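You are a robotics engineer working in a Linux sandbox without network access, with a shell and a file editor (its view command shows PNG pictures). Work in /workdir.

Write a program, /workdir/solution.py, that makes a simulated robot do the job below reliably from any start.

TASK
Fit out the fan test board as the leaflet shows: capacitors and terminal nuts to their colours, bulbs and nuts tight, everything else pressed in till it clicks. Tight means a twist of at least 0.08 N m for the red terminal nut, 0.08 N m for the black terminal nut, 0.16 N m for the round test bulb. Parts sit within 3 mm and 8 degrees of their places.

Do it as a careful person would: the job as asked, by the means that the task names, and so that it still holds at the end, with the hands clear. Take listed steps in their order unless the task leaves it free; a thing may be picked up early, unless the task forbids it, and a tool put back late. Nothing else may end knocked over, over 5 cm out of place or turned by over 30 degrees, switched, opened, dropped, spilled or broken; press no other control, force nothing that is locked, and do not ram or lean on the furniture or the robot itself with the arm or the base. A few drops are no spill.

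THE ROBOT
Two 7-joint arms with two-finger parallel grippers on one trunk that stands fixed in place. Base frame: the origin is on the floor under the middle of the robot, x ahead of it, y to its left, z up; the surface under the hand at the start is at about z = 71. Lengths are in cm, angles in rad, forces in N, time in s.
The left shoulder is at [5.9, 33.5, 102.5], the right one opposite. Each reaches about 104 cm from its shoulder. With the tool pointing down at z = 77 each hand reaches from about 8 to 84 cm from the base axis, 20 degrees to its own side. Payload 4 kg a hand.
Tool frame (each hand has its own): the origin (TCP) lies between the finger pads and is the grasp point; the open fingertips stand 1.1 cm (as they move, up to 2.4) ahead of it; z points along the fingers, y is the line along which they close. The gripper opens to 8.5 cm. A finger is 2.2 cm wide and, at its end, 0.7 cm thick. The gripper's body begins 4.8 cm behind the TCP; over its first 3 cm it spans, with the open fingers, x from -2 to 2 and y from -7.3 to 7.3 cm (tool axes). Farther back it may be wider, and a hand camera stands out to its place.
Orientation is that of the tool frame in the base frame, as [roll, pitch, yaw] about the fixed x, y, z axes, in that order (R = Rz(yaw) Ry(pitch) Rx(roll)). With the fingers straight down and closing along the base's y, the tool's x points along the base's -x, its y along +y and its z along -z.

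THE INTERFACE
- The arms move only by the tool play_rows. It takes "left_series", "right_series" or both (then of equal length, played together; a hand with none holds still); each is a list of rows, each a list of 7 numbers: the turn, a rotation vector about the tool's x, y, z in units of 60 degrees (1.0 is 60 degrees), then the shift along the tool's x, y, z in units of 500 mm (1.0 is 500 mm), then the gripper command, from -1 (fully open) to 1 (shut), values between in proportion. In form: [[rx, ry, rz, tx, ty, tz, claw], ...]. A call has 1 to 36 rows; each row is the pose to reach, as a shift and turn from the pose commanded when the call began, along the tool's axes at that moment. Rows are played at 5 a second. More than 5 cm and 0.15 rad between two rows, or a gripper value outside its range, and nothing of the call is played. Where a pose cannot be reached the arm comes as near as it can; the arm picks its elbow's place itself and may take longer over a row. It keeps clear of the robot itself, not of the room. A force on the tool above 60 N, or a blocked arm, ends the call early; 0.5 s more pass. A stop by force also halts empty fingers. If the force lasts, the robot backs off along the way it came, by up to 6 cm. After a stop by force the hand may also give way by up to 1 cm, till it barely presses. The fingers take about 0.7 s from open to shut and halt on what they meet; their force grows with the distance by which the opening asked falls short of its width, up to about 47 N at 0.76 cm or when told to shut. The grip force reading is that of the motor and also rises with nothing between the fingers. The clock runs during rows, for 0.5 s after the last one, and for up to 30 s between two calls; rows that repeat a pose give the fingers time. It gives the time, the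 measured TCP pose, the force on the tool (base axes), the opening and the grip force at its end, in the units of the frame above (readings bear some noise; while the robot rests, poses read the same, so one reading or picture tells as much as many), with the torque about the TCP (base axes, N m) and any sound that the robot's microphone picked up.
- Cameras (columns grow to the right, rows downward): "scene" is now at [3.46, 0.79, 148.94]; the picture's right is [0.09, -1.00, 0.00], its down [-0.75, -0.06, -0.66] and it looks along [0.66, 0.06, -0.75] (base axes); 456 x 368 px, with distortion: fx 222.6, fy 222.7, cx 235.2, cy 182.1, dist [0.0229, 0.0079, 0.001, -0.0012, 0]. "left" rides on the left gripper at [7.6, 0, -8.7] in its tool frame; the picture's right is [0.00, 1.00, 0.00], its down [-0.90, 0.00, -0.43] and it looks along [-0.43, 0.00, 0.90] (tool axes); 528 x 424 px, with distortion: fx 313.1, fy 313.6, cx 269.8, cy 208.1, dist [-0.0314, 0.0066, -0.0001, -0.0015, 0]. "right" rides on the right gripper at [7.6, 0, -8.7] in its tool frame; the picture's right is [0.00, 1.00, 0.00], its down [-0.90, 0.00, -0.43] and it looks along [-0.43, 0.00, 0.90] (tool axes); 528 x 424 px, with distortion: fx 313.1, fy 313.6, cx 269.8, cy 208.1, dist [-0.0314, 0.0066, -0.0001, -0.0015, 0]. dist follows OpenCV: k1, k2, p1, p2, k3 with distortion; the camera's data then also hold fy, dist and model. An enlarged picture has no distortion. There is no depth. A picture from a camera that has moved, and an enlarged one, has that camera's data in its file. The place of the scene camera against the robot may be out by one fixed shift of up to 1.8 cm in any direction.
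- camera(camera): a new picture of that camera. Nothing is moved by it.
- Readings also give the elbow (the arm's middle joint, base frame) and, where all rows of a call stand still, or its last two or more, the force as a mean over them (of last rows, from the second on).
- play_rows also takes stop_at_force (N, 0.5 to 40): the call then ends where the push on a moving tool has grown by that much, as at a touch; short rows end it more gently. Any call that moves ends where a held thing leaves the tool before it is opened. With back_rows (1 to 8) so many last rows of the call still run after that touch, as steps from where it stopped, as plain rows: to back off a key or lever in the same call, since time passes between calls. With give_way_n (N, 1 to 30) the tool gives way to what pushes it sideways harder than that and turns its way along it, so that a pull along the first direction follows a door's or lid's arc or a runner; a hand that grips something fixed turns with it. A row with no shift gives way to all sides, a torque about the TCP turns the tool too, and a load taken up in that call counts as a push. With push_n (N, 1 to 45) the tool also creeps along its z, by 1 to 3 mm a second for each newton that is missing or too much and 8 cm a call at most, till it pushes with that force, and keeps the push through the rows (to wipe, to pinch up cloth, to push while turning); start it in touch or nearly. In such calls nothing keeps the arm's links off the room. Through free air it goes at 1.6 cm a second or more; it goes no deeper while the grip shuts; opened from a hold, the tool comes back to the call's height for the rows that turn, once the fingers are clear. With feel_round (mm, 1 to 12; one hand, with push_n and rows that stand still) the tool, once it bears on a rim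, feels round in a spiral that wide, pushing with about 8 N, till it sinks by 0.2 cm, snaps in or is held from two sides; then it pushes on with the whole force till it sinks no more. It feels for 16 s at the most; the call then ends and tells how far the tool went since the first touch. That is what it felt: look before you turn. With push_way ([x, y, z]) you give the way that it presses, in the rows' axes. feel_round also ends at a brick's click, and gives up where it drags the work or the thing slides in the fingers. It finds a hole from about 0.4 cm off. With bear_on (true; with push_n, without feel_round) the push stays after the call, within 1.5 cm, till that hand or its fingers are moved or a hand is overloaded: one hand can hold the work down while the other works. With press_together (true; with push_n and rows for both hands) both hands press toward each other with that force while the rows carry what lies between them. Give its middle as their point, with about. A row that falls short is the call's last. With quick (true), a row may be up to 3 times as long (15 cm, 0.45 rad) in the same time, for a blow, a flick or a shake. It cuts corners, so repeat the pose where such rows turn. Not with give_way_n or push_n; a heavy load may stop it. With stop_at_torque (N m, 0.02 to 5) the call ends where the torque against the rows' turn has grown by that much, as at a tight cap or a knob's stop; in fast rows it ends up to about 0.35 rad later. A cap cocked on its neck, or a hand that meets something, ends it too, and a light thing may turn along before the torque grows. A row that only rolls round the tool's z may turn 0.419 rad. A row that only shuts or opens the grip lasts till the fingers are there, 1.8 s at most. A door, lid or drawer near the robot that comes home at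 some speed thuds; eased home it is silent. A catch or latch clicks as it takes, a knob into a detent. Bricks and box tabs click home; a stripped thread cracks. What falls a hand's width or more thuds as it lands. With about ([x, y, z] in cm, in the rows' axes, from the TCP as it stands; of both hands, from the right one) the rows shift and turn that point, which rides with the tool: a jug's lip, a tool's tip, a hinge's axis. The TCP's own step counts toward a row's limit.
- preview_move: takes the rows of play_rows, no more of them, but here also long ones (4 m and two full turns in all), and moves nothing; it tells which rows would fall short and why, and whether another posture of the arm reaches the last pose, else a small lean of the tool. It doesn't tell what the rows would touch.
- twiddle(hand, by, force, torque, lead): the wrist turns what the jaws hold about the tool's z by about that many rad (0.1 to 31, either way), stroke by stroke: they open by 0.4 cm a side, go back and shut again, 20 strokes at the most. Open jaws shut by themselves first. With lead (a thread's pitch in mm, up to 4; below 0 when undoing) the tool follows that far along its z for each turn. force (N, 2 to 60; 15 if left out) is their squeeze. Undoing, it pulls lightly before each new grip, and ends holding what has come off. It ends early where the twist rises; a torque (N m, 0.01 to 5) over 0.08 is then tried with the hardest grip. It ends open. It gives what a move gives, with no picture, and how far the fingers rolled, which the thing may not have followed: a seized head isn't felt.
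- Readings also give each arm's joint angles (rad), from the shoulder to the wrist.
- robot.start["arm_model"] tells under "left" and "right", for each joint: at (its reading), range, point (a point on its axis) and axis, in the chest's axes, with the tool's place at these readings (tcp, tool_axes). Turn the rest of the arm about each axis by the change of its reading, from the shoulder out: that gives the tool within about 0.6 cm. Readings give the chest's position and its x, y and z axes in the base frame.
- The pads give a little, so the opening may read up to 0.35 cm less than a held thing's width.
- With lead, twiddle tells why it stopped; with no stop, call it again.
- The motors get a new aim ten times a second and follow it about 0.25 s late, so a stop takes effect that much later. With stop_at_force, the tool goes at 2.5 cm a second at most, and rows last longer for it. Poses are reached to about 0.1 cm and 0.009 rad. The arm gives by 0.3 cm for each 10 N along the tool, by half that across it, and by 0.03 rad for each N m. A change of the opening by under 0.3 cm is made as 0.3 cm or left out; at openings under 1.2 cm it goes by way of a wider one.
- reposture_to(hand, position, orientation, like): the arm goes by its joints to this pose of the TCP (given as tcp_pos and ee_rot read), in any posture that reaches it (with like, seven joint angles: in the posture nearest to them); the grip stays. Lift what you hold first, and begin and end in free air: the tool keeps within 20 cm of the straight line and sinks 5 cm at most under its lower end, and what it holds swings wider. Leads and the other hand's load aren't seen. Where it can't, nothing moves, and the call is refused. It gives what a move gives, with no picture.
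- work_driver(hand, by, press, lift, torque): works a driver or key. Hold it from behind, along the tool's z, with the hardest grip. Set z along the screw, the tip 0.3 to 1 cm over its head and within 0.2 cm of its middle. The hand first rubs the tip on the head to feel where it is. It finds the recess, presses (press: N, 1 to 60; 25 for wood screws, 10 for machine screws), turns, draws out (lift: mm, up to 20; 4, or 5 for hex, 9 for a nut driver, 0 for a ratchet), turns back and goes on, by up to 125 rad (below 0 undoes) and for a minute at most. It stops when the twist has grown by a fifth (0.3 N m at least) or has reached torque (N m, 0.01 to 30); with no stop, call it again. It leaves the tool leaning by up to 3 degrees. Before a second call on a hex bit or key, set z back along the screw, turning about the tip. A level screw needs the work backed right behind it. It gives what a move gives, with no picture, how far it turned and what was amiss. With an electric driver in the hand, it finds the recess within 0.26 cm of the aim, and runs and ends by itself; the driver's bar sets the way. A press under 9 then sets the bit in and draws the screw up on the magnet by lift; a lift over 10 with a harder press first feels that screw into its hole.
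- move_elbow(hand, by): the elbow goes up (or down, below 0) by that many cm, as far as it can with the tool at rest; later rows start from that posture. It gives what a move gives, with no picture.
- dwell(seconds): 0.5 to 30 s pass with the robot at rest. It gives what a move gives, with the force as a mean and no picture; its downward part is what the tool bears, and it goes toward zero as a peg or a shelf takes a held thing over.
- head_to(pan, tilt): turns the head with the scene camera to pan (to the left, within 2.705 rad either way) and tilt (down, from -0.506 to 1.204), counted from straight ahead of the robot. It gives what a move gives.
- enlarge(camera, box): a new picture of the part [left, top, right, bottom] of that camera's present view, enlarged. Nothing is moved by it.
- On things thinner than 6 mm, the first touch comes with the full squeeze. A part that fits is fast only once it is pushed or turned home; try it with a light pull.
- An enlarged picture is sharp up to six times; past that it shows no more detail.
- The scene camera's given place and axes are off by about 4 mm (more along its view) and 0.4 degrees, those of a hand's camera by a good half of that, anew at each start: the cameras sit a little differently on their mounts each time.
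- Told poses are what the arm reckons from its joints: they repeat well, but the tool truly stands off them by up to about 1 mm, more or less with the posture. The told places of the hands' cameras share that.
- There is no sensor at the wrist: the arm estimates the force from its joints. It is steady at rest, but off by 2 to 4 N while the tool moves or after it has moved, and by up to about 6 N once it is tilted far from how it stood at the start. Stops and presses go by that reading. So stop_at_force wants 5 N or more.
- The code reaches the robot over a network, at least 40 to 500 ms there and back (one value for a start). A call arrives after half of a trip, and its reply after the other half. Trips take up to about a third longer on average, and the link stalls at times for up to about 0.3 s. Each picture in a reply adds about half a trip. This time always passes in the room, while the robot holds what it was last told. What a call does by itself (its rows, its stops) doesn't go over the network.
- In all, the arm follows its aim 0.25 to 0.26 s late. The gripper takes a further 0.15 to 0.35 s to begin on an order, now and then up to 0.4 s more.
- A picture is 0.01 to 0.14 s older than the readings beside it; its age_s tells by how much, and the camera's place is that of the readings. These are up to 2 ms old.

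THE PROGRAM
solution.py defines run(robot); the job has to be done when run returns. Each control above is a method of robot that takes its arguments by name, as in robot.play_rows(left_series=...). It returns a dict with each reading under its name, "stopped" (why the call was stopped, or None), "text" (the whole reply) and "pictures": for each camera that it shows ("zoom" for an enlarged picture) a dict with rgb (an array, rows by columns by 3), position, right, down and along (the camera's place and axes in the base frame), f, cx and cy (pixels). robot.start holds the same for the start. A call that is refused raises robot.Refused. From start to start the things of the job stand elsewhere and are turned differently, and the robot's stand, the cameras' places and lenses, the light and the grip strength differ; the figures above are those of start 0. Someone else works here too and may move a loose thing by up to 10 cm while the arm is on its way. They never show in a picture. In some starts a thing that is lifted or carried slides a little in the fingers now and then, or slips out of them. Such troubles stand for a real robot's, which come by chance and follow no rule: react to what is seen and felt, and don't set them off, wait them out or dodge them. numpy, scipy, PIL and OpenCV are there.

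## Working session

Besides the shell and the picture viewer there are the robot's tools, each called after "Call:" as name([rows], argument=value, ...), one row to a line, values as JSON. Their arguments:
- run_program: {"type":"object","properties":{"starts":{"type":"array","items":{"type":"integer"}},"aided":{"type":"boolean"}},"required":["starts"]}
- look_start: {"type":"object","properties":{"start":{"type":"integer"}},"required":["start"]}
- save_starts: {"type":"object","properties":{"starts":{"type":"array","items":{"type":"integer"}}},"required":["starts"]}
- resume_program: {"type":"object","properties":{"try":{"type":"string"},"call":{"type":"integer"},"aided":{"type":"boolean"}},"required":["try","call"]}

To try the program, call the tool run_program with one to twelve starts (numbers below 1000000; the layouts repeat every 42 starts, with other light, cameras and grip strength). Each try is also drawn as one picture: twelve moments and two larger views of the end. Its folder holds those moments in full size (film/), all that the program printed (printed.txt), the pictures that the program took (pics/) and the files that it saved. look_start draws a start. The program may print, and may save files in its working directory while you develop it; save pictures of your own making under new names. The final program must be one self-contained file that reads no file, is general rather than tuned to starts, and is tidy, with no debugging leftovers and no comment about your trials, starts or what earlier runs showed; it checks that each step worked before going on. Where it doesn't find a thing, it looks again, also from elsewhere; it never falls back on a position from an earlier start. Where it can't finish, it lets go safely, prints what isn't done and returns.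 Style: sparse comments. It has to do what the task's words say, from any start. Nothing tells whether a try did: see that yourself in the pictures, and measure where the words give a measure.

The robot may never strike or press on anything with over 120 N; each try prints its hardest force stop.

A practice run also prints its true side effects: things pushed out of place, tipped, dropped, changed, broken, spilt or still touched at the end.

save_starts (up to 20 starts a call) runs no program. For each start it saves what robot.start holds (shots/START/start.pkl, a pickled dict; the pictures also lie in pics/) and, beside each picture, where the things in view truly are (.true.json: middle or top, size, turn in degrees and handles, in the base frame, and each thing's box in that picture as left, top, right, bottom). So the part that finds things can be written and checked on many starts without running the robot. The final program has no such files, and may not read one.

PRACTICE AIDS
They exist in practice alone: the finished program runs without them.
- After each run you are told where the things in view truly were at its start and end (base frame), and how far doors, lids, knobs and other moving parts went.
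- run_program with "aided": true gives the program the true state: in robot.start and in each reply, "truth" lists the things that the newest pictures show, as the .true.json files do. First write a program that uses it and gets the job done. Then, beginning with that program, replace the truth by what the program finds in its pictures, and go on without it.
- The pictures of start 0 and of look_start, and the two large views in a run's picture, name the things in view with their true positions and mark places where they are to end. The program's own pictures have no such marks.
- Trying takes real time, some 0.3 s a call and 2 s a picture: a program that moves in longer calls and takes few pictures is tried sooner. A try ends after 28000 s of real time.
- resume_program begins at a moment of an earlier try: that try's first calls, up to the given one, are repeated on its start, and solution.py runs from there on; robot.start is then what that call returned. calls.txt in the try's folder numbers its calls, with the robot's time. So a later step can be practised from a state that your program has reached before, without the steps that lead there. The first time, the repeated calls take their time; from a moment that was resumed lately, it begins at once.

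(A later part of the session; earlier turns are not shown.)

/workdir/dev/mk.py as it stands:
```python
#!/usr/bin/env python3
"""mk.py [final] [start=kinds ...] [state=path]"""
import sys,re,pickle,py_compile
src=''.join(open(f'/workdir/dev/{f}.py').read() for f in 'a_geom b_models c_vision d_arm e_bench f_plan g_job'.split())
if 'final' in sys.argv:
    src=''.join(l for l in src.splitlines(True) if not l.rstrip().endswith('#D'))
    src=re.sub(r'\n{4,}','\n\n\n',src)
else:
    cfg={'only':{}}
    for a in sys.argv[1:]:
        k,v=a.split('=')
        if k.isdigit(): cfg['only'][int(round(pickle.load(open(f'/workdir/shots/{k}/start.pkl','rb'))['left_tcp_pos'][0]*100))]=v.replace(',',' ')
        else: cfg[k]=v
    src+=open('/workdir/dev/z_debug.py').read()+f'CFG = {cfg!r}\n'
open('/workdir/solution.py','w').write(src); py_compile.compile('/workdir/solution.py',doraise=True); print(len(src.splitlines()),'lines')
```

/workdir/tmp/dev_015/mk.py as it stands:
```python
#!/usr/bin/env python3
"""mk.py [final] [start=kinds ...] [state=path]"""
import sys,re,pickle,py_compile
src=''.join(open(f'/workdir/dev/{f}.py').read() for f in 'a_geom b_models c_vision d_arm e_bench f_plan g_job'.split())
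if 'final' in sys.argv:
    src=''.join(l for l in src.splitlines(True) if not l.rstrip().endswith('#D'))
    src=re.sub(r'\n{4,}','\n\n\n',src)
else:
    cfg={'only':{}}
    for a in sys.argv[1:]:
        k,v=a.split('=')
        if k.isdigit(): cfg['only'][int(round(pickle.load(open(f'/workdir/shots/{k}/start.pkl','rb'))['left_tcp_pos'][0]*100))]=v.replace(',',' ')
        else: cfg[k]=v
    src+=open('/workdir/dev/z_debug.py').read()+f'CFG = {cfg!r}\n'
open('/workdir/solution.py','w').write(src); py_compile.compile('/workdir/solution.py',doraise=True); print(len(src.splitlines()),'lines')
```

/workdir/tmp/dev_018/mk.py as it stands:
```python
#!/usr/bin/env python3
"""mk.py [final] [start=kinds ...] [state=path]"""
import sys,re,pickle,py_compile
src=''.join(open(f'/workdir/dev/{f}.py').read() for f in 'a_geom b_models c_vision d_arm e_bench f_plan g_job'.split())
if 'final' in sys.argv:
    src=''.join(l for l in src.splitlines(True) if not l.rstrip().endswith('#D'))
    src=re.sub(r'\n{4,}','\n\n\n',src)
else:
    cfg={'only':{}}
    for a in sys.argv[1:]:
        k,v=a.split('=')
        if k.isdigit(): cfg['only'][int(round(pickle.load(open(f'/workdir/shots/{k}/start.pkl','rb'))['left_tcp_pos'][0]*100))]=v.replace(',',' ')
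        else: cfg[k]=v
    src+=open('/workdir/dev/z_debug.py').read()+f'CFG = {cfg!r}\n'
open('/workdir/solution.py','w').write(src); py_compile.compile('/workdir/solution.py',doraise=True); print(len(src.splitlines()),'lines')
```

```bash
cd /workdir && sed -n 1,330p dev/g_job.py
```

```text
# ---------------------------------------------------------------- the job

# Per side, from the board's middle: where the camera stands, what it looks at, and how the hand is turned.
SURVEY = {"right": [((-20, -30, 32), (-9, -30), 0), ((-4, -42, 32), (-7, -32), 0), ((3, -40, 32), (11, -32), 0),
                    ((-8, -32, 32), (11, -30), 0), ((1, -20, 32), (10, -28), 0), ((1, -26, 32), (-7, -28), 0),
                    ((-12, -12, 32), (-11, -18), 0), ((-8, -8, 32), (0, 0), 70), ((-3, -2, 19), (-1, -6), 85),
                    ((-8, -2, 32), (0, 0), -70), ((-3, -8, 19), (-1, -4), -85)],
          "left": [((-20, 30, 32), (-9, 30), 0), ((-4, 42, 32), (-7, 32), 0), ((-4, 38, 32), (6, 32), 0),
                   ((2, 22, 32), (5, 30), 0), ((1, 26, 32), (-7, 28), 0), ((-10, 24, 32), (4, 30), 0),
                   ((-12, 12, 32), (-11, 18), 0), ((-8, 8, 32), (0, 0), -70), ((-3, -2, 19), (-1, 2), -85),
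                   ((-8, 2, 32), (0, 0), 70), ((-3, 4, 19), (-1, 0), 85)]}
STOCK = {"right": list(KINDS)[:8], "left": list(KINDS)[8:]}


def squeeze(kind, width):
    """The opening to ask for: shut, but gentle on glass."""
    return width - 0.6 if kind.name == "bulb" and width > 4 else 0.0


def on_table(T):
    """The board's pose, level and standing on the table."""
    return pose(frame(EZ, T[:3, 1]), (*T[:2, 3], TABLE_HEIGHT + BOARD_HEIGHT))


def swivel(T, axis, by, sink=0.0, step=0.12):
    """Poses that turn the tool clockwise about an upright axis and lower it by sink."""
    n, pivot = int(abs(by) / step) + 1, pose(None, axis)
    return [pivot @ pose(about(EZ, -by * k / n), -EZ * sink * k / n) @ inv(pivot) @ T for k in range(1, n + 1)]


class Fitter:
    def __init__(self, robot):
        self.robot, self.jobs, self.readings = robot, jobs(), dict(robot.start, clicked=False)
        self.arms = [Arm(robot, side, self.readings) for side in ("left", "right")]
        self.bench = Bench([job.kind.name for job in self.jobs])

    @property
    def clicked(self):
        return self.readings["clicked"]

    def other(self, arm):
        return self.arms[self.arms[0] is arm]

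    def go(self, arm, goal, relief, opening=None, needed=True):
        """Takes an arm to the goal, with the other one out of its way unless that holds a part."""
        if not self.other(arm).part:
            self.other(arm).park(relief)
        if opening is not None:
            arm.rise(relief)
            arm.opening = opening
        if not arm.travel(goal, relief) and needed:
            raise Setback(f"the {arm.side} arm does not reach its goal")

    def view_from(self, arm, eye, target, relief, roll=0):
        self.go(arm, arm.viewpoint(eye, target, relief, roll), relief, needed=False)
        return arm.view()

    # ------------------------------------------------------------ finding things

    def find_board(self):
        """Finds the board roughly with the head's camera."""
        picture, (pan, tilt) = self.robot.start["pictures"]["scene"], self.robot.start["head pan, tilt"]
        best = 0, None
        for aside in (0, 0.3, -0.3, 0.6, -0.6):
            found = locate(BOARD, "plate", on_table(shift(62, 0)), [View(picture)], 24, 12)
            best = max(best, found, key=lambda f: f[0])
            note('board', found[0], found[1][:3, 3])  #D
            if best[0] > 0.15:
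                break
            for arm in self.arms:
                arm.move(moved(arm.T, arm.rest[:3, 3] - arm.T[:3, 3]))
            self.robot.head_to(pan=pan + aside, tilt=tilt)
            picture = self.robot.camera(camera="scene")["pictures"]["scene"]
        if best[0] < 0.08:
            raise Setback("the board is not to be found")
        self.bench.board = self.bench.origin = on_table(best[1])

    def calibrate(self, arm, views):
        """Fits the board together with the error of the camera's mount, and takes the plate as a grey card."""
        before = views[0].T
        board = locate(BOARD, "plate", self.bench.board, [views[k] for k in (6, 7, 9)], 4, 6)[1]
        for spans in ((0.8, 0.6, 0.45, 0.3), (0.3, 0.2, 0.15, 0.1)):
            board = fit(BOARD, on_table(board), views, spans, belief((1, 1, 0.02), (0.001, 0.001, 0.1)), every=2,
                        mount=belief(0.3, 0.004))
        arm.mount = arm.mount @ inv(before) @ views[0].T
        plate = apply(board, BOARD.skin[BOARD.skin[:, 6] == COLOURS.index("plate"), :3])
        light = np.log(np.vstack([v.colours(plate[v.clear(plate, [])]) for v in views]) + 1)
        arm.balance = np.exp((-0.045, 0, 0.043) - np.median(light - light.mean(1, keepdims=True), 0))
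        for view in views:
            view.rgb *= np.float32(arm.balance)
        self.bench.board = self.bench.origin = on_table(board)
        note('calib', arm.side, (inv(before) @ views[0].T)[:3, 3], rotvec((inv(before) @ views[0].T)[:3, :3]) / DEG, board[:3, 3], eul(board), judge(BOARD, board, views))  #D

    def survey(self, arm):
        bench, relief = self.bench, Relief(self.bench)
        views = [self.view_from(arm, apply(bench.origin, np.array(eye)),
                                apply(bench.origin, np.array([*target, -BOARD_HEIGHT])), relief, roll)
                 for eye, target, roll in SURVEY[arm.side]]
        self.calibrate(arm, views)
        beside = bench.origin @ shift(-6.3, 30.5 * arm.link.side, MAT_HEIGHT - BOARD_HEIGHT)
        bench.mats[arm.side] = locate(MATS[arm.side], "mat", beside, views[:6], 6, 12, [(BOARD, bench.board)])[1]
        bench.sort_out(views, bench.origin[:3, 3] + (0, 24 * arm.link.side, 0), 26, STOCK[arm.side], False)
        note('found', *[f'{p.kind.name[:5]}{p.centre.round(1)}{p.score:.2f}' if p.T is not None else p.kind.name + ' MISSING' for p in bench.parts if p.kind.name in STOCK[arm.side]])  #D
        snap('survey', views[:7], bench.things())  #D

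    def take_stock(self):
        if restore(self): return  #D
        self.find_board()
        for arm in reversed(self.arms):
            self.survey(arm)

    def inspect(self, spot, radius):
        """Looks at a patch of the bench from four sides and brings what is known of it up to date."""
        bench, relief = self.bench, Relief(self.bench)
        spot = np.array([*spot[:2], bench.table])
        arm = self.arms[int(spot[1] < 0)]
        arm.rise(relief)
        arm.opening = 8.5
        views = [self.view_from(arm, spot + (x, y, 22 + radius), spot, relief)
                 for x, y in ((-13, 0), (-3, -10), (4, 0), (-3, 10))]
        bench.sort_out(views, spot, radius, KINDS, True)
        note('inspect', spot, 'missing', [p.kind.name for p in bench.parts if p.T is None and p.bay is None])  #D
        snap('inspect', views, bench.things())  #D

    def seek(self, part):
        """Looks for a missing part all over the bench, first where it is likeliest."""
        near = part.last_seen
        if near is None:
            near = apply(self.bench.origin, np.array([0, 28 if part.kind.name in STOCK["left"] else -28, 0]))
        spots = [apply(self.bench.origin, np.array([x, y, 0])) for x in (-11, 7) for y in (-38, -19, 0, 19, 38)]
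        for spot in sorted(spots, key=lambda s: np.linalg.norm(s - near)):
            self.inspect(spot, 13)
            if any(p.kind is part.kind for p in self.bench.loose()):
                return
        raise Missing(f"no {part.kind.name} is to be found")

    def check_grasp(self, arm, margin=5.0):
        """Measures how the part sits in the fingers; tells whether that is much as it was taken to be."""
        part, kind, others, believed = arm.part, arm.part.kind, self.bench.things(), arm.load
        view = arm.view(apply(believed, kind.shape.middle), kind.shape.reach + 0.7)
        found = fit_held(kind, believed, arm.T @ inv(arm.planned.G), arm.T, arm.width, view, others, margin)
        T = right_way_round(part, found, view, others)
        note('  in hand', judge(kind.shape, T, [view], others, kind.colour), np.round(RATIO, 1), (apply(T, kind.shape.middle) - apply(believed, kind.shape.middle)) @ arm.T[:3, :3], (rotvec(T[:3, :3] @ believed[:3, :3].T) @ arm.T[:3, :3] / DEG).round(1), 'SLID' * int(np.any(np.greater(kind.differ(believed, T), (0.17, 0.06)))))  #D
        snap('hand', [view], [(kind.shape, T)], others)  #D
        arm.grasp = Grasps(inv(T) @ arm.T, arm.grasp.width, arm.grasp.flaw)
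        if T is not found:
            arm.planned = arm.grasp
        return np.all(np.less(kind.differ(believed, T), (0.3, 0.1)))

    def check_board(self, arm, job, radius):
        """Measures where the board is, around the job's place and as this camera sees it."""
        bench = self.bench
        held = [(arm.part.shape, arm.load)] if arm.part else []
        view = arm.view(apply(bench.board @ job.seat, job.depth * EZ), radius, held)
        others = bench.things()[1:]
        board = close_fit(BOARD, on_table(bench.board), view, others, belief((1, 1, 0.04), (0.002, 0.002, 0.02)),
                          (0.7, 0.5, 0.35) * (radius > 5))
        score = judge(BOARD, board, [view], others)
        note('  board', score, (board @ job.seat - bench.board @ job.seat)[:3, 3], eul(board)[2])  #D
        snap('board', [view], [(BOARD, board), *held], others)  #D
        if score > 0.15:
            bench.board = board
        elif radius > 5:
            self.find_board_again(arm)

    def find_board_again(self, arm):
        bench, relief, before = self.bench, Relief(self.bench), self.bench.board
        views = [self.view_from(arm, before[:3, 3] + (-8, y, 36), before[:3, 3], relief) for y in (-6, 6)]
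        score, board = locate(BOARD, "plate", on_table(before), views, 13, 30, bench.things()[1:])
        note('  board again', score, board[:3, 3], eul(board))  #D
        if score > 0.15:
            bench.board = on_table(board)
        raise Setback("the board was not where it had been")

    # ------------------------------------------------------------ moving parts

    def shut(self, arm, part, grasp):
        """Closes the fingers on a part; tells whether they found its width."""
        arm.grip(squeeze(part.kind, grasp.width))
        if not -0.4 < arm.width - grasp.width < 0.3:
            note('  BAD WIDTH', arm.width, grasp.width)  #D
            arm.grip(max(arm.width, grasp.width) + 0.6)
            part.bad_holds.append(grasp)
            return False
        arm.part, arm.grasp, arm.planned, part.held = part, grasp, grasp, True
        return True

    def let_go(self, arm, slack=0.4):
        arm.part = None
        arm.grip(arm.width + 2 * slack)

    def draw_out(self, arm):
        arm.move(moved(arm.T, 2.2 * straight_up(arm.T)), 0.6)

    def reach_down(self, arm, goal, relief):
        """Brings the open fingers down round a part; tells whether nothing was in their way."""
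        near = moved(goal, 1.8 * straight_up(goal))
        self.go(arm, moved(near, EZ * max(0.8, relief.lift(near, arm.cloud(), 0.7))), relief)
        return arm.creep(near) and arm.creep(goal, 0.3)

    def pick(self, part, step):
        """Takes a part, unless a close look shows it so far off that the step has to be planned anew."""
        arm, kind, relief, others = step.arm, part.kind, Relief(self.bench), self.bench.things(part)
        opening, watch = step.grasp.width + 2 * step.slack, step.T @ step.grasp.G @ shift(z=-5.5)
        self.go(arm, moved(watch, EZ * relief.lift(watch, hand_cloud(float(step.grasp.width), 0.5))), relief, opening)
        view = arm.view(part.centre, kind.shape.reach + 2)
        T = close_fit(kind.shape, step.T, view, others, belief((0.5, 0.5, 0.07), (0.07, 0.07, 0.3)), (0.45, 0.35, 0.3))
        T = right_way_round(part, T, view, others)
        note('  sees', judge(kind.shape, T, [view], others, kind.colour), np.round(kind.differ(step.T, T), 2))  #D
        snap('pick', [view], [(kind.shape, T)], others)  #D
        if judge(kind.shape, T, [view], others, kind.colour) < max(0.1, DOUBTFUL / (1 + part.setbacks)):
            part.lose()
            raise Setback(f"the {kind.name} is not where it was")
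        part.T = T
        if np.any(np.greater(kind.differ(step.T, T), np.array([0.35, 0.12]) * (0.3 + 1.4 * step.slack))):
            return
        if not (self.reach_down(arm, T @ step.grasp.G, relief) and self.shut(arm, part, step.grasp)):
            self.draw_out(arm)
            part.bad_holds.append(step.grasp)
            part.lose()
            raise Setback(f"the fingers missed the {kind.name}")
        arm.grasp = Grasps(step.grasp.G @ shift(*(inv(T @ step.grasp.G) @ arm.T)[:3, 3] * (1, 0, 1)),
                           step.grasp.width, step.grasp.flaw)
        self.draw_out(arm)
        arm.rise(Relief(self.bench))
        self.check_grasp(arm)

    def hand_over(self, giver, step, planner):
        taker, part, relief = step.arm, giver.part, planner.relief
        spot = planner.meeting(giver, giver.grasp, taker, step.grasp)
        if spot is None:
            part.bad_holds.append(step.grasp)
            raise Setback("the hands cannot meet")
        self.go(giver, spot @ giver.grasp.G, relief)
        if not self.check_grasp(giver):
            return
        self.go(taker, giver.load @ step.grasp.G @ shift(z=-13), relief, step.grasp.width + 0.9)
        taker.move(giver.load @ step.grasp.G @ shift(z=-5), 2, stop_at_force=10)
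        view = taker.view(apply(giver.load, part.shape.middle), part.shape.reach + 1.5, [giver.blind])
        T = close_fit(part.shape, giver.load, view, (), belief((0.15, 0.15, 0.07), 0.015, view.T[:3, :3]), (0.3,))
        note('  taker sees', judge(part.shape, T, [view], (), part.kind.colour), (apply(T, part.shape.middle) - apply(giver.load, part.shape.middle)) @ taker.T[:3, :3])  #D
        snap('taker', [view], [(part.shape, T)])  #D
        goal = (T if judge(part.shape, T, [view], (), part.kind.colour) > 0.2 else giver.load) @ step.grasp.G
        if not (taker.creep(goal @ shift(z=-2)) and taker.creep(goal, 0.3) and self.shut(taker, part, step.grasp)):
            taker.move(goal @ shift(z=-12), 1.5)
            taker.park(relief)
            part.bad_holds.append(step.grasp)
            raise Setback(f"the {taker.side} hand missed the {part.kind.name}")
        self.let_go(giver)
        giver.move(giver.T @ shift(z=-10), 1.2)
        giver.park(relief)
        self.check_grasp(taker)

    def set_down(self, arm, step, relief):
        part = arm.part
        self.go(arm, moved(step.T @ arm.grasp.G, 2.5 * EZ), relief)
        self.check_grasp(arm)
        if arm.creep(moved(step.T @ arm.grasp.G, 0.5 * EZ)):
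            arm.creep(moved(step.T @ arm.grasp.G, -0.6 * EZ), 0.12, 6)
        part.T, part.held = moved(arm.load, EZ * (step.T - arm.load)[2, 3]), False
        self.let_go(arm, 0.5)
        self.draw_out(arm)

    def put_aside(self, arm):
        """Puts the held part down out of the way: in a proper rest if it can, else just as it hangs."""
        part = arm.part
        planner = Planner(self.arms, self.bench, part, None)
        step = planner.aside(arm, arm.grasp)
        plan_note(None, step)  #D
        if step.action:
            return self.set_down(arm, step, planner.relief)
        goal = pose(FINGERS_DOWN, planner.clearing)
        self.go(arm, moved(goal, EZ * planner.relief.lift(goal, arm.cloud())), planner.relief)
        arm.creep(goal, 0.2, 6)
        part.T = arm.load
        part.lose()
        self.let_go(arm, 0.8)
        self.draw_out(arm)

    def nudge(self, part, planner):
        arm, start, way = planner.nudge()
        if arm is None:
            raise Setback(f"there is no way to take the {part.kind.name}")
        note(' > nudge', arm.side, start[:3, 3], way)  #D
        relief = Relief(self.bench)
        self.go(arm, moved(start, EZ * relief.lift(start, hand_cloud(0, 0.0))), relief, 0.0)
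        if arm.creep(start, 0.3):
            arm.creep(moved(start, way), 0.2, 10)
            arm.move(moved(arm.T, -0.4 * unit(way)))
        part.T = moved(part.T, way)
        part.lose()

    # ------------------------------------------------------------ fitting parts

    def height(self, arm, job):
        """How far the held part's foot is above the rim of its place."""
        return (inv(self.bench.board @ job.seat) @ arm.load)[2, 3] - job.depth

    def insert(self, arm, job, step, relief):
        """Starts the held part into its place; tells whether it stayed in the fingers as planned."""
        bench, seat = self.bench, inv(self.bench.board) @ step.T

        def over(height):
            return bench.board @ shift(z=job.depth + height) @ seat @ arm.grasp.G

        self.go(arm, over(2.5 + relief.lift(over(2.5), arm.cloud(), 0.7)), relief)
        if not self.check_grasp(arm):
            return False
        self.check_board(arm, job, 8)
        for attempt in range(3):
            if not arm.creep(over(0.8)):
                break
            if not self.check_grasp(arm, 2.5 if attempt else 5.0):
                arm.rise(relief)
                return False
            self.check_board(arm, job, 4.5)
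            arm.move(over(0.45))
            arm.move(over(0.25))
            note('  aim', (arm.T - over(0.25))[:3, 3], gap(arm.T, over(0.25))[1] / DEG)  #D
            arm.creep(over(-job.depth - 0.2), 0.12)
            note('  TOUCH', job.kind.name, self.height(arm, job), 'of', job.depth, (arm.T - over(0))[:2, 3])  #D
            if self.height(arm, job) > -job.entry:
                arm.push(10, [arm.T] * 5, feel_round=3 + attempt)
                arm.press(3)
                note('  FELT', self.height(arm, job), (arm.T - over(0))[:2, 3])  #D
            if self.height(arm, job) < -job.entry:
                return True
            arm.move(moved(arm.T, 0.5 * EZ))
```

```bash
cd /workdir && sed -n 331,620p dev/g_job.py; cat dev/z_debug.py; cat dev/lg.sh
```

```text
        raise Setback(f"the {job.kind.name} does not go in")

    def leave_in_place(self, arm, job):
        arm.part.T = arm.load
        job.receive(arm.part, self.bench.board)
        self.let_go(arm, 0.35)
        self.draw_out(arm)

    def give_up_place(self, job, why):
        part, job.part = job.part, None
        part.T = self.bench.board @ job.seat
        part.lose()
        raise Setback(f"the {job.kind.name} {why}")

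    def press_in(self, arm, job):
        """Presses the held part home as hard as the grip bears."""
        if not self.clicked:
            arm.press(26)
            note('  PUSHED', job.kind.name, (inv(self.bench.board @ job.seat) @ arm.load)[:3, 3], angle(arm.load[:3, 2], EZ) / DEG, self.clicked, arm.reading('contact_force'))  #D
            arm.press(3)
        if not self.clicked:
            self.check_grasp(arm)
            if self.height(arm, job) > -job.entry or angle(arm.load[:3, 2], EZ) > 10 * DEG:
                raise Setback(f"the {job.kind.name} slid in the fingers")
        job.done = self.clicked
        self.leave_in_place(arm, job)

    def thumb(self, job):
        """Presses on the part's top with shut fingers till it clicks."""
        bench, shape = self.bench, job.kind.shape
        tilts = np.array([0, 15, -15, 30, -30])
        R = about(EY, tilts * DEG) @ FINGERS_DOWN
        edge = np.stack([0.9 * np.sign(-R[:, 2, 0].round(3)), 0 * tilts, fingertip(0) + 0 * tilts], 1)
        tips = Grasps(pose(R, shape.high[2] * EZ - np.einsum("nij,nj->ni", R, edge)), 0 * tilts, 0.02 * np.abs(tilts))
        relief, poses = Relief(bench, job.part), job.seat @ pose(yaws(30 if job.kind.round else 90))
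        costs = np.array([hold_costs(arm, relief, bench.board @ poses, tips, 47, 2.0, (0.0,))[0] for arm in self.arms])
        costs += [[[0.003 * gap(arm.T, bench.board @ job.seat)[0] + 0.1 * gap(arm.T, bench.board @ T @ tips.G[0])[1]]
                   for T in poses] for arm in self.arms]
        if not np.isfinite(costs.min()):
            return
        side, turned, k = np.unravel_index(costs.argmin(), costs.shape)
        arm, home = self.arms[side], poses[turned] @ tips.G[k]
        self.go(arm, bench.board @ shift(z=job.depth + 4) @ home, Relief(bench), 4.0)
        self.check_board(arm, job, 8)
        arm.opening = 0.0
        arm.creep(bench.board @ shift(z=job.proud + 0.7) @ home)
        arm.creep(bench.board @ shift(z=-0.9) @ home, 0.2)
        touch = (inv(bench.board) @ arm.T - home)[2, 3]
        note('  thumb touches', touch, 'expected', job.proud)  #D
        for force in (35, 45):
            if not self.clicked and -0.6 < touch < job.depth - job.entry + 0.25:
                arm.press(force)
                note('  THUMB', job.kind.name, arm.side, tilts[k], force, (inv(bench.board) @ arm.T - home)[:3, 3], self.clicked, arm.reading('contact_force'))  #D
        if touch > -0.6:
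            arm.press(3)
        job.done, job.proud = self.clicked, float(np.clip((inv(bench.board) @ arm.T - home)[2, 3], 0, job.depth))
        arm.move(bench.board @ shift(z=job.depth + 4) @ home, 1.5)
        if touch <= -0.6 and not job.done:
            self.give_up_place(job, "is not in its place")

    def catch_thread(self, arm, job, relief):
        """Turns the held part under light pressure till a light pull no longer lifts it."""
        axis, globe = (self.bench.board @ job.seat)[:3, 3], job.kind.shape.globe
        for _ in range(3):
            if globe:  # the socket holds the foot, so the bulb stands straight once its globe is over the middle
                arm.push(5, line_to(arm.T, moved(arm.T, (axis - apply(arm.load, globe[1])) * (1, 1, 0)), 0.1))
            start = arm.T
            ahead = np.array(swivel(start, axis if globe else arm.load[:3, 3], 2.2))
            free = np.isfinite(relief.crowding(ahead, hand_cloud(float(arm.grasp.width), 0.35)))
            ahead = list(ahead[:max(4, np.argmin([*(free & (arm.link.solve(ahead)[1] < 0.9)), False]))])
            arm.push(7, ahead)
            arm.press(3)
            note('  THREAD', len(ahead) * 0.12, 'height', self.height(arm, job), (axis - apply(arm.load, job.kind.shape.middle))[:2])  #D
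            if arm.is_held_down():
                return self.leave_in_place(arm, job)
            arm.move(moved(start, 0.3 * EZ))
            arm.creep(moved(start, -0.5 * EZ), 0.12)
        raise Setback(f"the thread of the {job.kind.name} does not catch")

    def screw(self, job):
        """Turns a threaded part down, stroke by stroke, till the twist shows that it is tight."""
        bench, relief, is_nut = self.bench, Relief(self.bench, job.part), job.kind.family == "nut"
        plans = [(*strokes(arm, relief, bench.board @ job.seat, TURNING[job.kind.family], 0.35), arm) for arm in self.arms]
        _, grasp, first, last, arm = min(plans, key=lambda plan: plan[0] + 0.003 * gap(plan[4].T, bench.board)[0])
        if grasp is None:
            raise Setback(f"no hand can turn the {job.kind.name}")
        note('  turn', arm.side, first, last, _, round(angle(grasp.G[:3, 2], -EZ) / DEG))  #D

        def hold(by=0.0):
            height = max(0.0, job.proud - job.turned / (2 * np.pi) * job.pitch)
            return bench.board @ job.seat @ pose(about(EZ, first - by), height * EZ) @ grasp.G

        def sweep(start, end):
            angles = np.linspace(start, end, int(abs(end - start) / (0.38 if is_nut else 0.12)) + 2)[1:]
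            if is_nut:
                return [arm.T @ pose(about(EZ, a - start)) for a in angles]
            return [moved(hold(a), -EZ * max(0, a - start) / (2 * np.pi) * job.pitch) for a in angles]

        self.go(arm, moved(hold(), 5 * EZ), Relief(bench), grasp.width + 0.7)
        self.check_board(arm, job, 8)
        if not self.reach_down(arm, hold(), Relief(bench)):
            return self.draw_out(arm)
        stops, limit = 0, job.turned + 1.6 * job.run
        while job.turned < limit:
            before = arm.T
            if is_nut and job.turned > job.run + 2:
                reply = arm.call("twiddle", hand=arm.side, by=min(first - last, 2.0), lead=10 * job.pitch, torque=0.16)
                job.done, by = "torque asked" in str(reply["stopped"]), reply.get("fingers rolled", 0)
                arm.opening = grasp.width + 0.7
            else:
                arm.grip(grasp.width - (0.4 if is_nut else 0.6))
                if abs(arm.width - grasp.width) > 0.36:
                    arm.grip(grasp.width + 0.7)
                    break
                before, rows = arm.T, sweep(0, first - last)
                why = arm.play(rows) if is_nut else arm.play(rows, stop_at_torque=0.35)
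                by = (0.4 - rotvec(arm.T[:3, :3] @ before[:3, :3].T)[2]) % (2 * np.pi) - 0.4
                stops = stops + 1 if why and by < 0.6 else 0
                job.done = not is_nut and stops >= (2 if job.turned > 0.8 * job.run else 4)
                note('  STROKE', by, job.turned, arm.T[2, 3] - hold()[2, 3], arm.width, arm.reading('moment'), arm.reading('contact_force'), arm.reading('grasp_force'))  #D
                arm.grip(grasp.width + 0.7)
            job.turned += max(by, 0.3)
            if job.done:
                break
            arm.play(sweep((0.4 - rotvec(arm.T[:3, :3] @ hold()[:3, :3].T)[2]) % (2 * np.pi) - 0.4, 0))
            arm.move(hold())
        note('  SCREWED', job.kind.name, job.turned, job.done)  #D
        arm.move(moved(arm.T, 5 * EZ), 1)

    def tug(self, job):
        """Takes hold of a part that would not go home and pulls lightly: if it is loose, it comes out again."""
        bench, part = self.bench, job.part
        part.T = bench.board @ job.seat
        planner = Planner(self.arms, bench, part, job)
        arm = min(self.arms, key=lambda arm: planner.seat_costs[arm].min())
        grasp = planner.grasps[planner.seat_costs[arm].argmin()]
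        place = shift(z=job.proud) @ inv(bench.board) @ planner.seating(arm, single(grasp))[1][0] @ grasp.G
        self.go(arm, bench.board @ shift(z=5) @ place, Relief(bench), grasp.width + 0.7)
        self.check_board(arm, job, 8)
        if not (self.reach_down(arm, bench.board @ place, Relief(bench)) and self.shut(arm, part, grasp)):
            self.draw_out(arm)
            self.give_up_place(job, "does not stand as it should")
        if arm.is_held_down():
            job.done = not job.pitch and job.proud < 0.2
            self.let_go(arm, 0.35)
            part.held = False
        else:
            job.part = part.bay = None
        self.draw_out(arm)

    # ------------------------------------------------------------ the order of work

    def choose(self, job):
        """The part of the job's kind that is easiest to fit, and how to take it."""
        bench = self.bench
        for part in bench.parts:
            if part.T is None and part.astray:
                part.astray = False
                self.inspect(part.last_seen, 13)
        if not any(p.kind is job.kind for p in bench.loose()):
            self.seek(next(p for p in bench.parts if p.kind is job.kind and p.bay is None))
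        for part in bench.loose():
            if job.takes(part, bench.board):
                job.receive(part, bench.board)
                raise Setback(f"the {part.kind.name} already stands in its place")
        plans = [(p, Planner(self.arms, bench, p, job).from_rest(p.T)) for p in bench.loose() if p.kind is job.kind]
        return min(plans, key=lambda plan: plan[1].cost + plan[0].setbacks)

    def make_room(self, part, step, job):
        """For a part that is hard to take: what to move to a clearing first, if that is the better way."""
        shifted = Planner(self.arms, self.bench, part, job).to_clearing()
        ways = [(step.cost, part, step), (shifted.cost + 4.5, part, shifted)]
        for near in self.bench.loose():
            if near is not part and np.linalg.norm(near.centre - part.centre) < 8:
                shifted = Planner(self.arms, self.bench, near, job).to_clearing()
                freed = Planner(self.arms, self.bench, part, job, near).from_rest(part.T)
                ways.append((shifted.cost + freed.cost + 1.5, near, shifted))
        note('  ways', [(round(float(c), 1), p.kind.name) for c, p, _ in ways])  #D
        return min(ways, key=lambda way: way[0])[1:]

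    def fetch(self, job):
        part, step = self.choose(job)
        if step.cost > 6.5:
            part, step = self.make_room(part, step, job)
        plan_note(job, step)  #D
        if not step.action:
            return self.nudge(part, Planner(self.arms, self.bench, part, job))
        self.pick(part, step)
        if step.action == "shift" and part.held:
            self.put_aside(step.arm)

    def bring(self, job):
        """Takes a part of the job's kind to its place, a step at a time."""
        for _ in range(12):
            arm = next((arm for arm in self.arms if arm.part), None)
            if arm is None:
                self.fetch(job)
                continue
            planner = Planner(self.arms, self.bench, arm.part, job)
            step = planner.from_hand(arm) if arm.part.kind is job.kind else Step()
            plan_note(job, step)  #D
            self.readings["clicked"] = False
            if not step.action:
                arm.part.bad_holds.append(arm.grasp)
                self.put_aside(arm)
            elif step.action == "hand over":
                self.hand_over(arm, step, planner)
            elif step.action == "set down":
                self.set_down(arm, step, planner.relief)
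            elif self.insert(arm, job, step, planner.relief):
                return self.catch_thread(arm, job, planner.relief) if job.pitch else self.press_in(arm, job)
        raise Setback(f"the {job.kind.name} does not get to its place")

    def recover(self, job, afresh):
        """Gives up a part that has slipped out and gets the hands clear; afresh also puts a held part down."""
        for arm in self.arms:
            part, arm.part = arm.part, None
            if part:
                arm.grip(arm.opening)
                part.T = arm.load
                if job.takes(part, self.bench.board) and (not arm.pinches or self.clicked or arm.is_held_down()):
                    arm.part, job.done = part, self.clicked
                    self.leave_in_place(arm, job)
                elif arm.pinches:
                    arm.part = part
                else:
                    part.lose()
            arm.rise(Relief(self.bench))
        for arm in self.arms:
            if arm.part and afresh:
                part = arm.part
                part.bad_holds.append(arm.grasp)
                self.put_aside(arm)
                if part.T is not None:
                    part.lose()

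    def work(self, job):
        checkpoint(self, job)  #D
        self.readings["clicked"] = False
        for attempt in range(8):
            try:
                if job.part is None:
                    self.bring(job)
                for step in (self.screw if job.pitch else self.thumb, self.tug):
                    if not job.done:
                        step(job)
            except Missing as setback:
                return print(setback)
            except Setback as setback:
                note('SETBACK', setback)  #D
                with contextlib.suppress(Setback):
                    self.recover(job, attempt % 2 == 1)
            if job.done:
                return

    def stand_back(self):
        """Puts down whatever is held and takes the hands clear."""
        for arm in self.arms:
            with contextlib.suppress(Setback):
                if arm.part:
                    self.put_aside(arm)
            with contextlib.suppress(Setback):
                arm.rise(Relief(self.bench))
                arm.park(Relief(self.bench))

    def run(self):
        try:
            self.take_stock()
            regulator = next(job for job in self.jobs if job.kind.name == "regulator")
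            for job in self.jobs + self.jobs:
                if skip(job): continue  #D
                if not job.done and (job.kind.name != "knob" or regulator.part):
                    self.work(job)
        except Setback as setback:
            print(setback)
        checkpoint(self, None)  #D
        if self.bench.board is not None:
            self.stand_back()
        for job in self.jobs:
            if not job.done:
                print("Not done:", job)


def run(robot):
    begin(robot)  #D
    Fitter(robot).run()


# DEBUG
import os, pickle, sys, time, glob, traceback
np.set_printoptions(suppress=True, precision=2, linewidth=250)
STATE = dict(calls=0, time=0.0, snaps=0, log=None, robot=None)
def eul(T): return Rotation.from_matrix(T[:3, :3]).as_euler('xyz', degrees=True).round(1)
def note(*a):
    if STATE['log']:
        print(f"{STATE['time']:7.1f}", *[round(float(x), 2) if isinstance(x, (float, np.floating)) else x for x in a], file=STATE['log'], flush=True)
def begin(robot):
    STATE.update(log=open('log.txt', 'w'), calls_log=open('mycalls.txt', 'w'), robot=robot, time=robot.start['time'], t0=time.time())
    os.makedirs('dbg', exist_ok=True)
def called(arm, control, arguments, reply):
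    STATE['time'] = reply.get('time', STATE['time'])
    if control in ('camera', 'enlarge'):
        STATE['truth'] = reply.get('truth'); return
    extra = {k: v for k, v in reply.items() if not k.startswith(('time', 'stopped', 'stops so far', 'text', 'pictures', 'truth', 'chest', 'head', 'left_', 'right_', 'left joints allow', 'right joints allow'))}
    args = {k: (len(v) if k.endswith('series') else np.round(v, 2).tolist() if not isinstance(v, str) else v) for k, v in arguments.items()}
    r = lambda n: reply.get(arm.side + '_' + n)
    print(f"{STATE['time']:7.1f}", control, args, 'p', r('tcp_pos'), 'F', r('contact_force'), 'M', r('moment'), 'w', r('gripper_width'), r('grasp_force'), 'q', r('joint angles'), (reply['stopped'] or '')[:110], extra or '', file=STATE['calls_log'], flush=True)
    if (extra and extra != {'heard': 'snap'} and 'sank and bears' not in str(reply['stopped'])) or (reply['stopped'] and not any(w in reply['stopped'] for w in ('as much as was asked', 'sank and bears'))): note('    !', arm.side, control, (reply['stopped'] or '')[:110], extra or '')
def plan_note(job, step):
    if step.action:
        tool = None if step.T is None else step.T @ step.grasp.G
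        note(' >', step.action, step.arm.side, round(float(step.cost), 1), 'w', step.grasp and float(step.grasp.width), '' if tool is None else (tool[:3, 3].round(1), 'tilt', round(angle(tool[:3, 2], -EZ) / DEG)), step.slack)
def snap(tag, views, items, others=None):
    for v in views:
        im = np.clip(v.rgb[..., ::-1], 0, 255).astype('u1').copy()
        for sh, T in items:
            if sh is LEAFLET: continue
            seen = open_edges(sh, T, v, in_line(sh, T, v, items if others is None else others), 1); P, M, role, _ = sh.contour(apply(inv(T), v.eye)); role = np.minimum(role, seen); seen = role > 0
            for q, r in zip(v.project(apply(T, P[seen])), role[seen]):
                cv2.circle(im, (int(q[0] * 16), int(q[1] * 16)), 16 if len(views) == 1 else 8, [0, (255, 255, 0), (0, 255, 255), (0, 255, 0)][r], -1, cv2.LINE_AA, 4)
        STATE['snaps'] += 1
        name = f"dbg/{STATE['time']:06.1f}_{STATE['snaps']:03d}_{tag}"
        cv2.imwrite(name + '.jpg', im)
        if len(views) == 1 or tag == 'inspect':
            names = {id(k.shape): k.name for k in KINDS.values()}; names.update({id(BOARD): 'board', id(LEAFLET): 'leaflet', id(MATS['left']): 'left', id(MATS['right']): 'right'})
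            blind = lambda s: names.get(id(s)) or next(round(w / 10, 1) for w in range(90) if hand_shape.cache_info() and abs(s.corners[0][:, 1].max() + w / 20) < 0.03)
            pickle.dump(dict(png=cv2.imencode('.jpg', np.clip(v.rgb, 0, 255).astype('u1'), [1, 97])[1], f=v.f, centre=v.centre, T=v.T, blinds=[(blind(s), T) for s, T in v.blinds], items=[(names[id(s)], T) for s, T in items], others=[(names[id(s)], T) for s, T in others or []], truth=STATE.get('truth')), open(name + '.pkl', 'wb'))
def dump(f):
    b = f.bench
    return dict(board=b.board, origin=b.origin, mats=b.mats, parts=[(p.T, p.bay, p.last_seen, p.setbacks) for p in b.parts], jobs=[(None if j.part is None else b.parts.index(j.part), j.done) for j in f.jobs], arms=[(a.mount, a.balance, a.opening, a.lens | dict(rgb=a.lens['rgb'].shape)) for a in f.arms], job=None, time=STATE['time'])
def checkpoint(f, job):
    k = (f.jobs + [None]).index(job)
    note('=====', k, job, 'cpu', round(time.process_time()), 'real', round(time.time() - STATE['t0']))
    pickle.dump(dump(f), open(f'dbg/state{k:02d}.pkl', 'wb'))
def restore(f):
    if not CFG.get('state') or f.robot.start['time'] < 1: return False
    d, b = pickle.load(open(CFG['state'], 'rb')), f.bench
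    b.board, b.origin, b.mats = d['board'], d['origin'], d['mats']
    for p, v in zip(b.parts, d['parts']): p.T, p.bay, p.last_seen, p.setbacks = v
    for j, (k, done) in zip(f.jobs, d['jobs']): j.part, j.done = None if k is None else b.parts[k], done
    for a, v in zip(f.arms, d['arms']): a.mount, a.balance, a.opening = v[:3]
    return True
def skip(job):
    only = CFG.get('only', {}).get(int(round(STATE['robot'].start['left_tcp_pos'][0] * 100)))
    return job.done or (only is not None and not any(w in job.kind.name for w in only.split()))
_run = run
def run(robot):
    try: _run(robot)
    except Exception: note(traceback.format_exc()); print('CRASH', traceback.format_exc()[-300:])
    note('END cpu', round(time.process_time()), 'real', round(time.time() - STATE['t0']))
def print(*a, **k):
    import builtins
    if 'file' in k: builtins.print(*a, **k)
    else: note(*a)
#!/bin/bash
# lg.sh folder [from] [to]
grep -v "found\|calib\| board 0\.[3-6]\| aim \|Not done\|{'stops so far': [0-9]*}$\|play_rows  {'heard': 'snap', 'stops\|STROKE" /workdir/runs/$1/log.txt | awk -v a=${2:-0} -v b=${3:-99999} '$1>=a && $1<=b' | awk '!($2=="in" && $5<1.25 && $4>0.2)' | sed 's/array(//g; s/  */ /g' | cut -c1-${W:-125}
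```

```bash
cd /workdir && sed -i 's/awk .!(\$2=="in" && \$5<1.25 && \$4>0.2). |/awk '"'"'!($2=="in" \&\& $4>0.2 \&\& $NF!="SLID")'"'"' |/' dev/lg.sh && cat dev/lg.sh && python3 dev/mk.py
```

```text
#!/bin/bash
# lg.sh folder [from] [to]
grep -v "found\|calib\| board 0\.[3-6]\| aim \|Not done\|{'stops so far': [0-9]*}$\|play_rows  {'heard': 'snap', 'stops\|STROKE" /workdir/runs/$1/log.txt | awk -v a=${2:-0} -v b=${3:-99999} '$1>=a && $1<=b' | awk '!($2=="in" && $4>0.2 && $NF!="SLID")' | sed 's/array(//g; s/  */ /g' | cut -c1-${W:-125}
2393 lines
```

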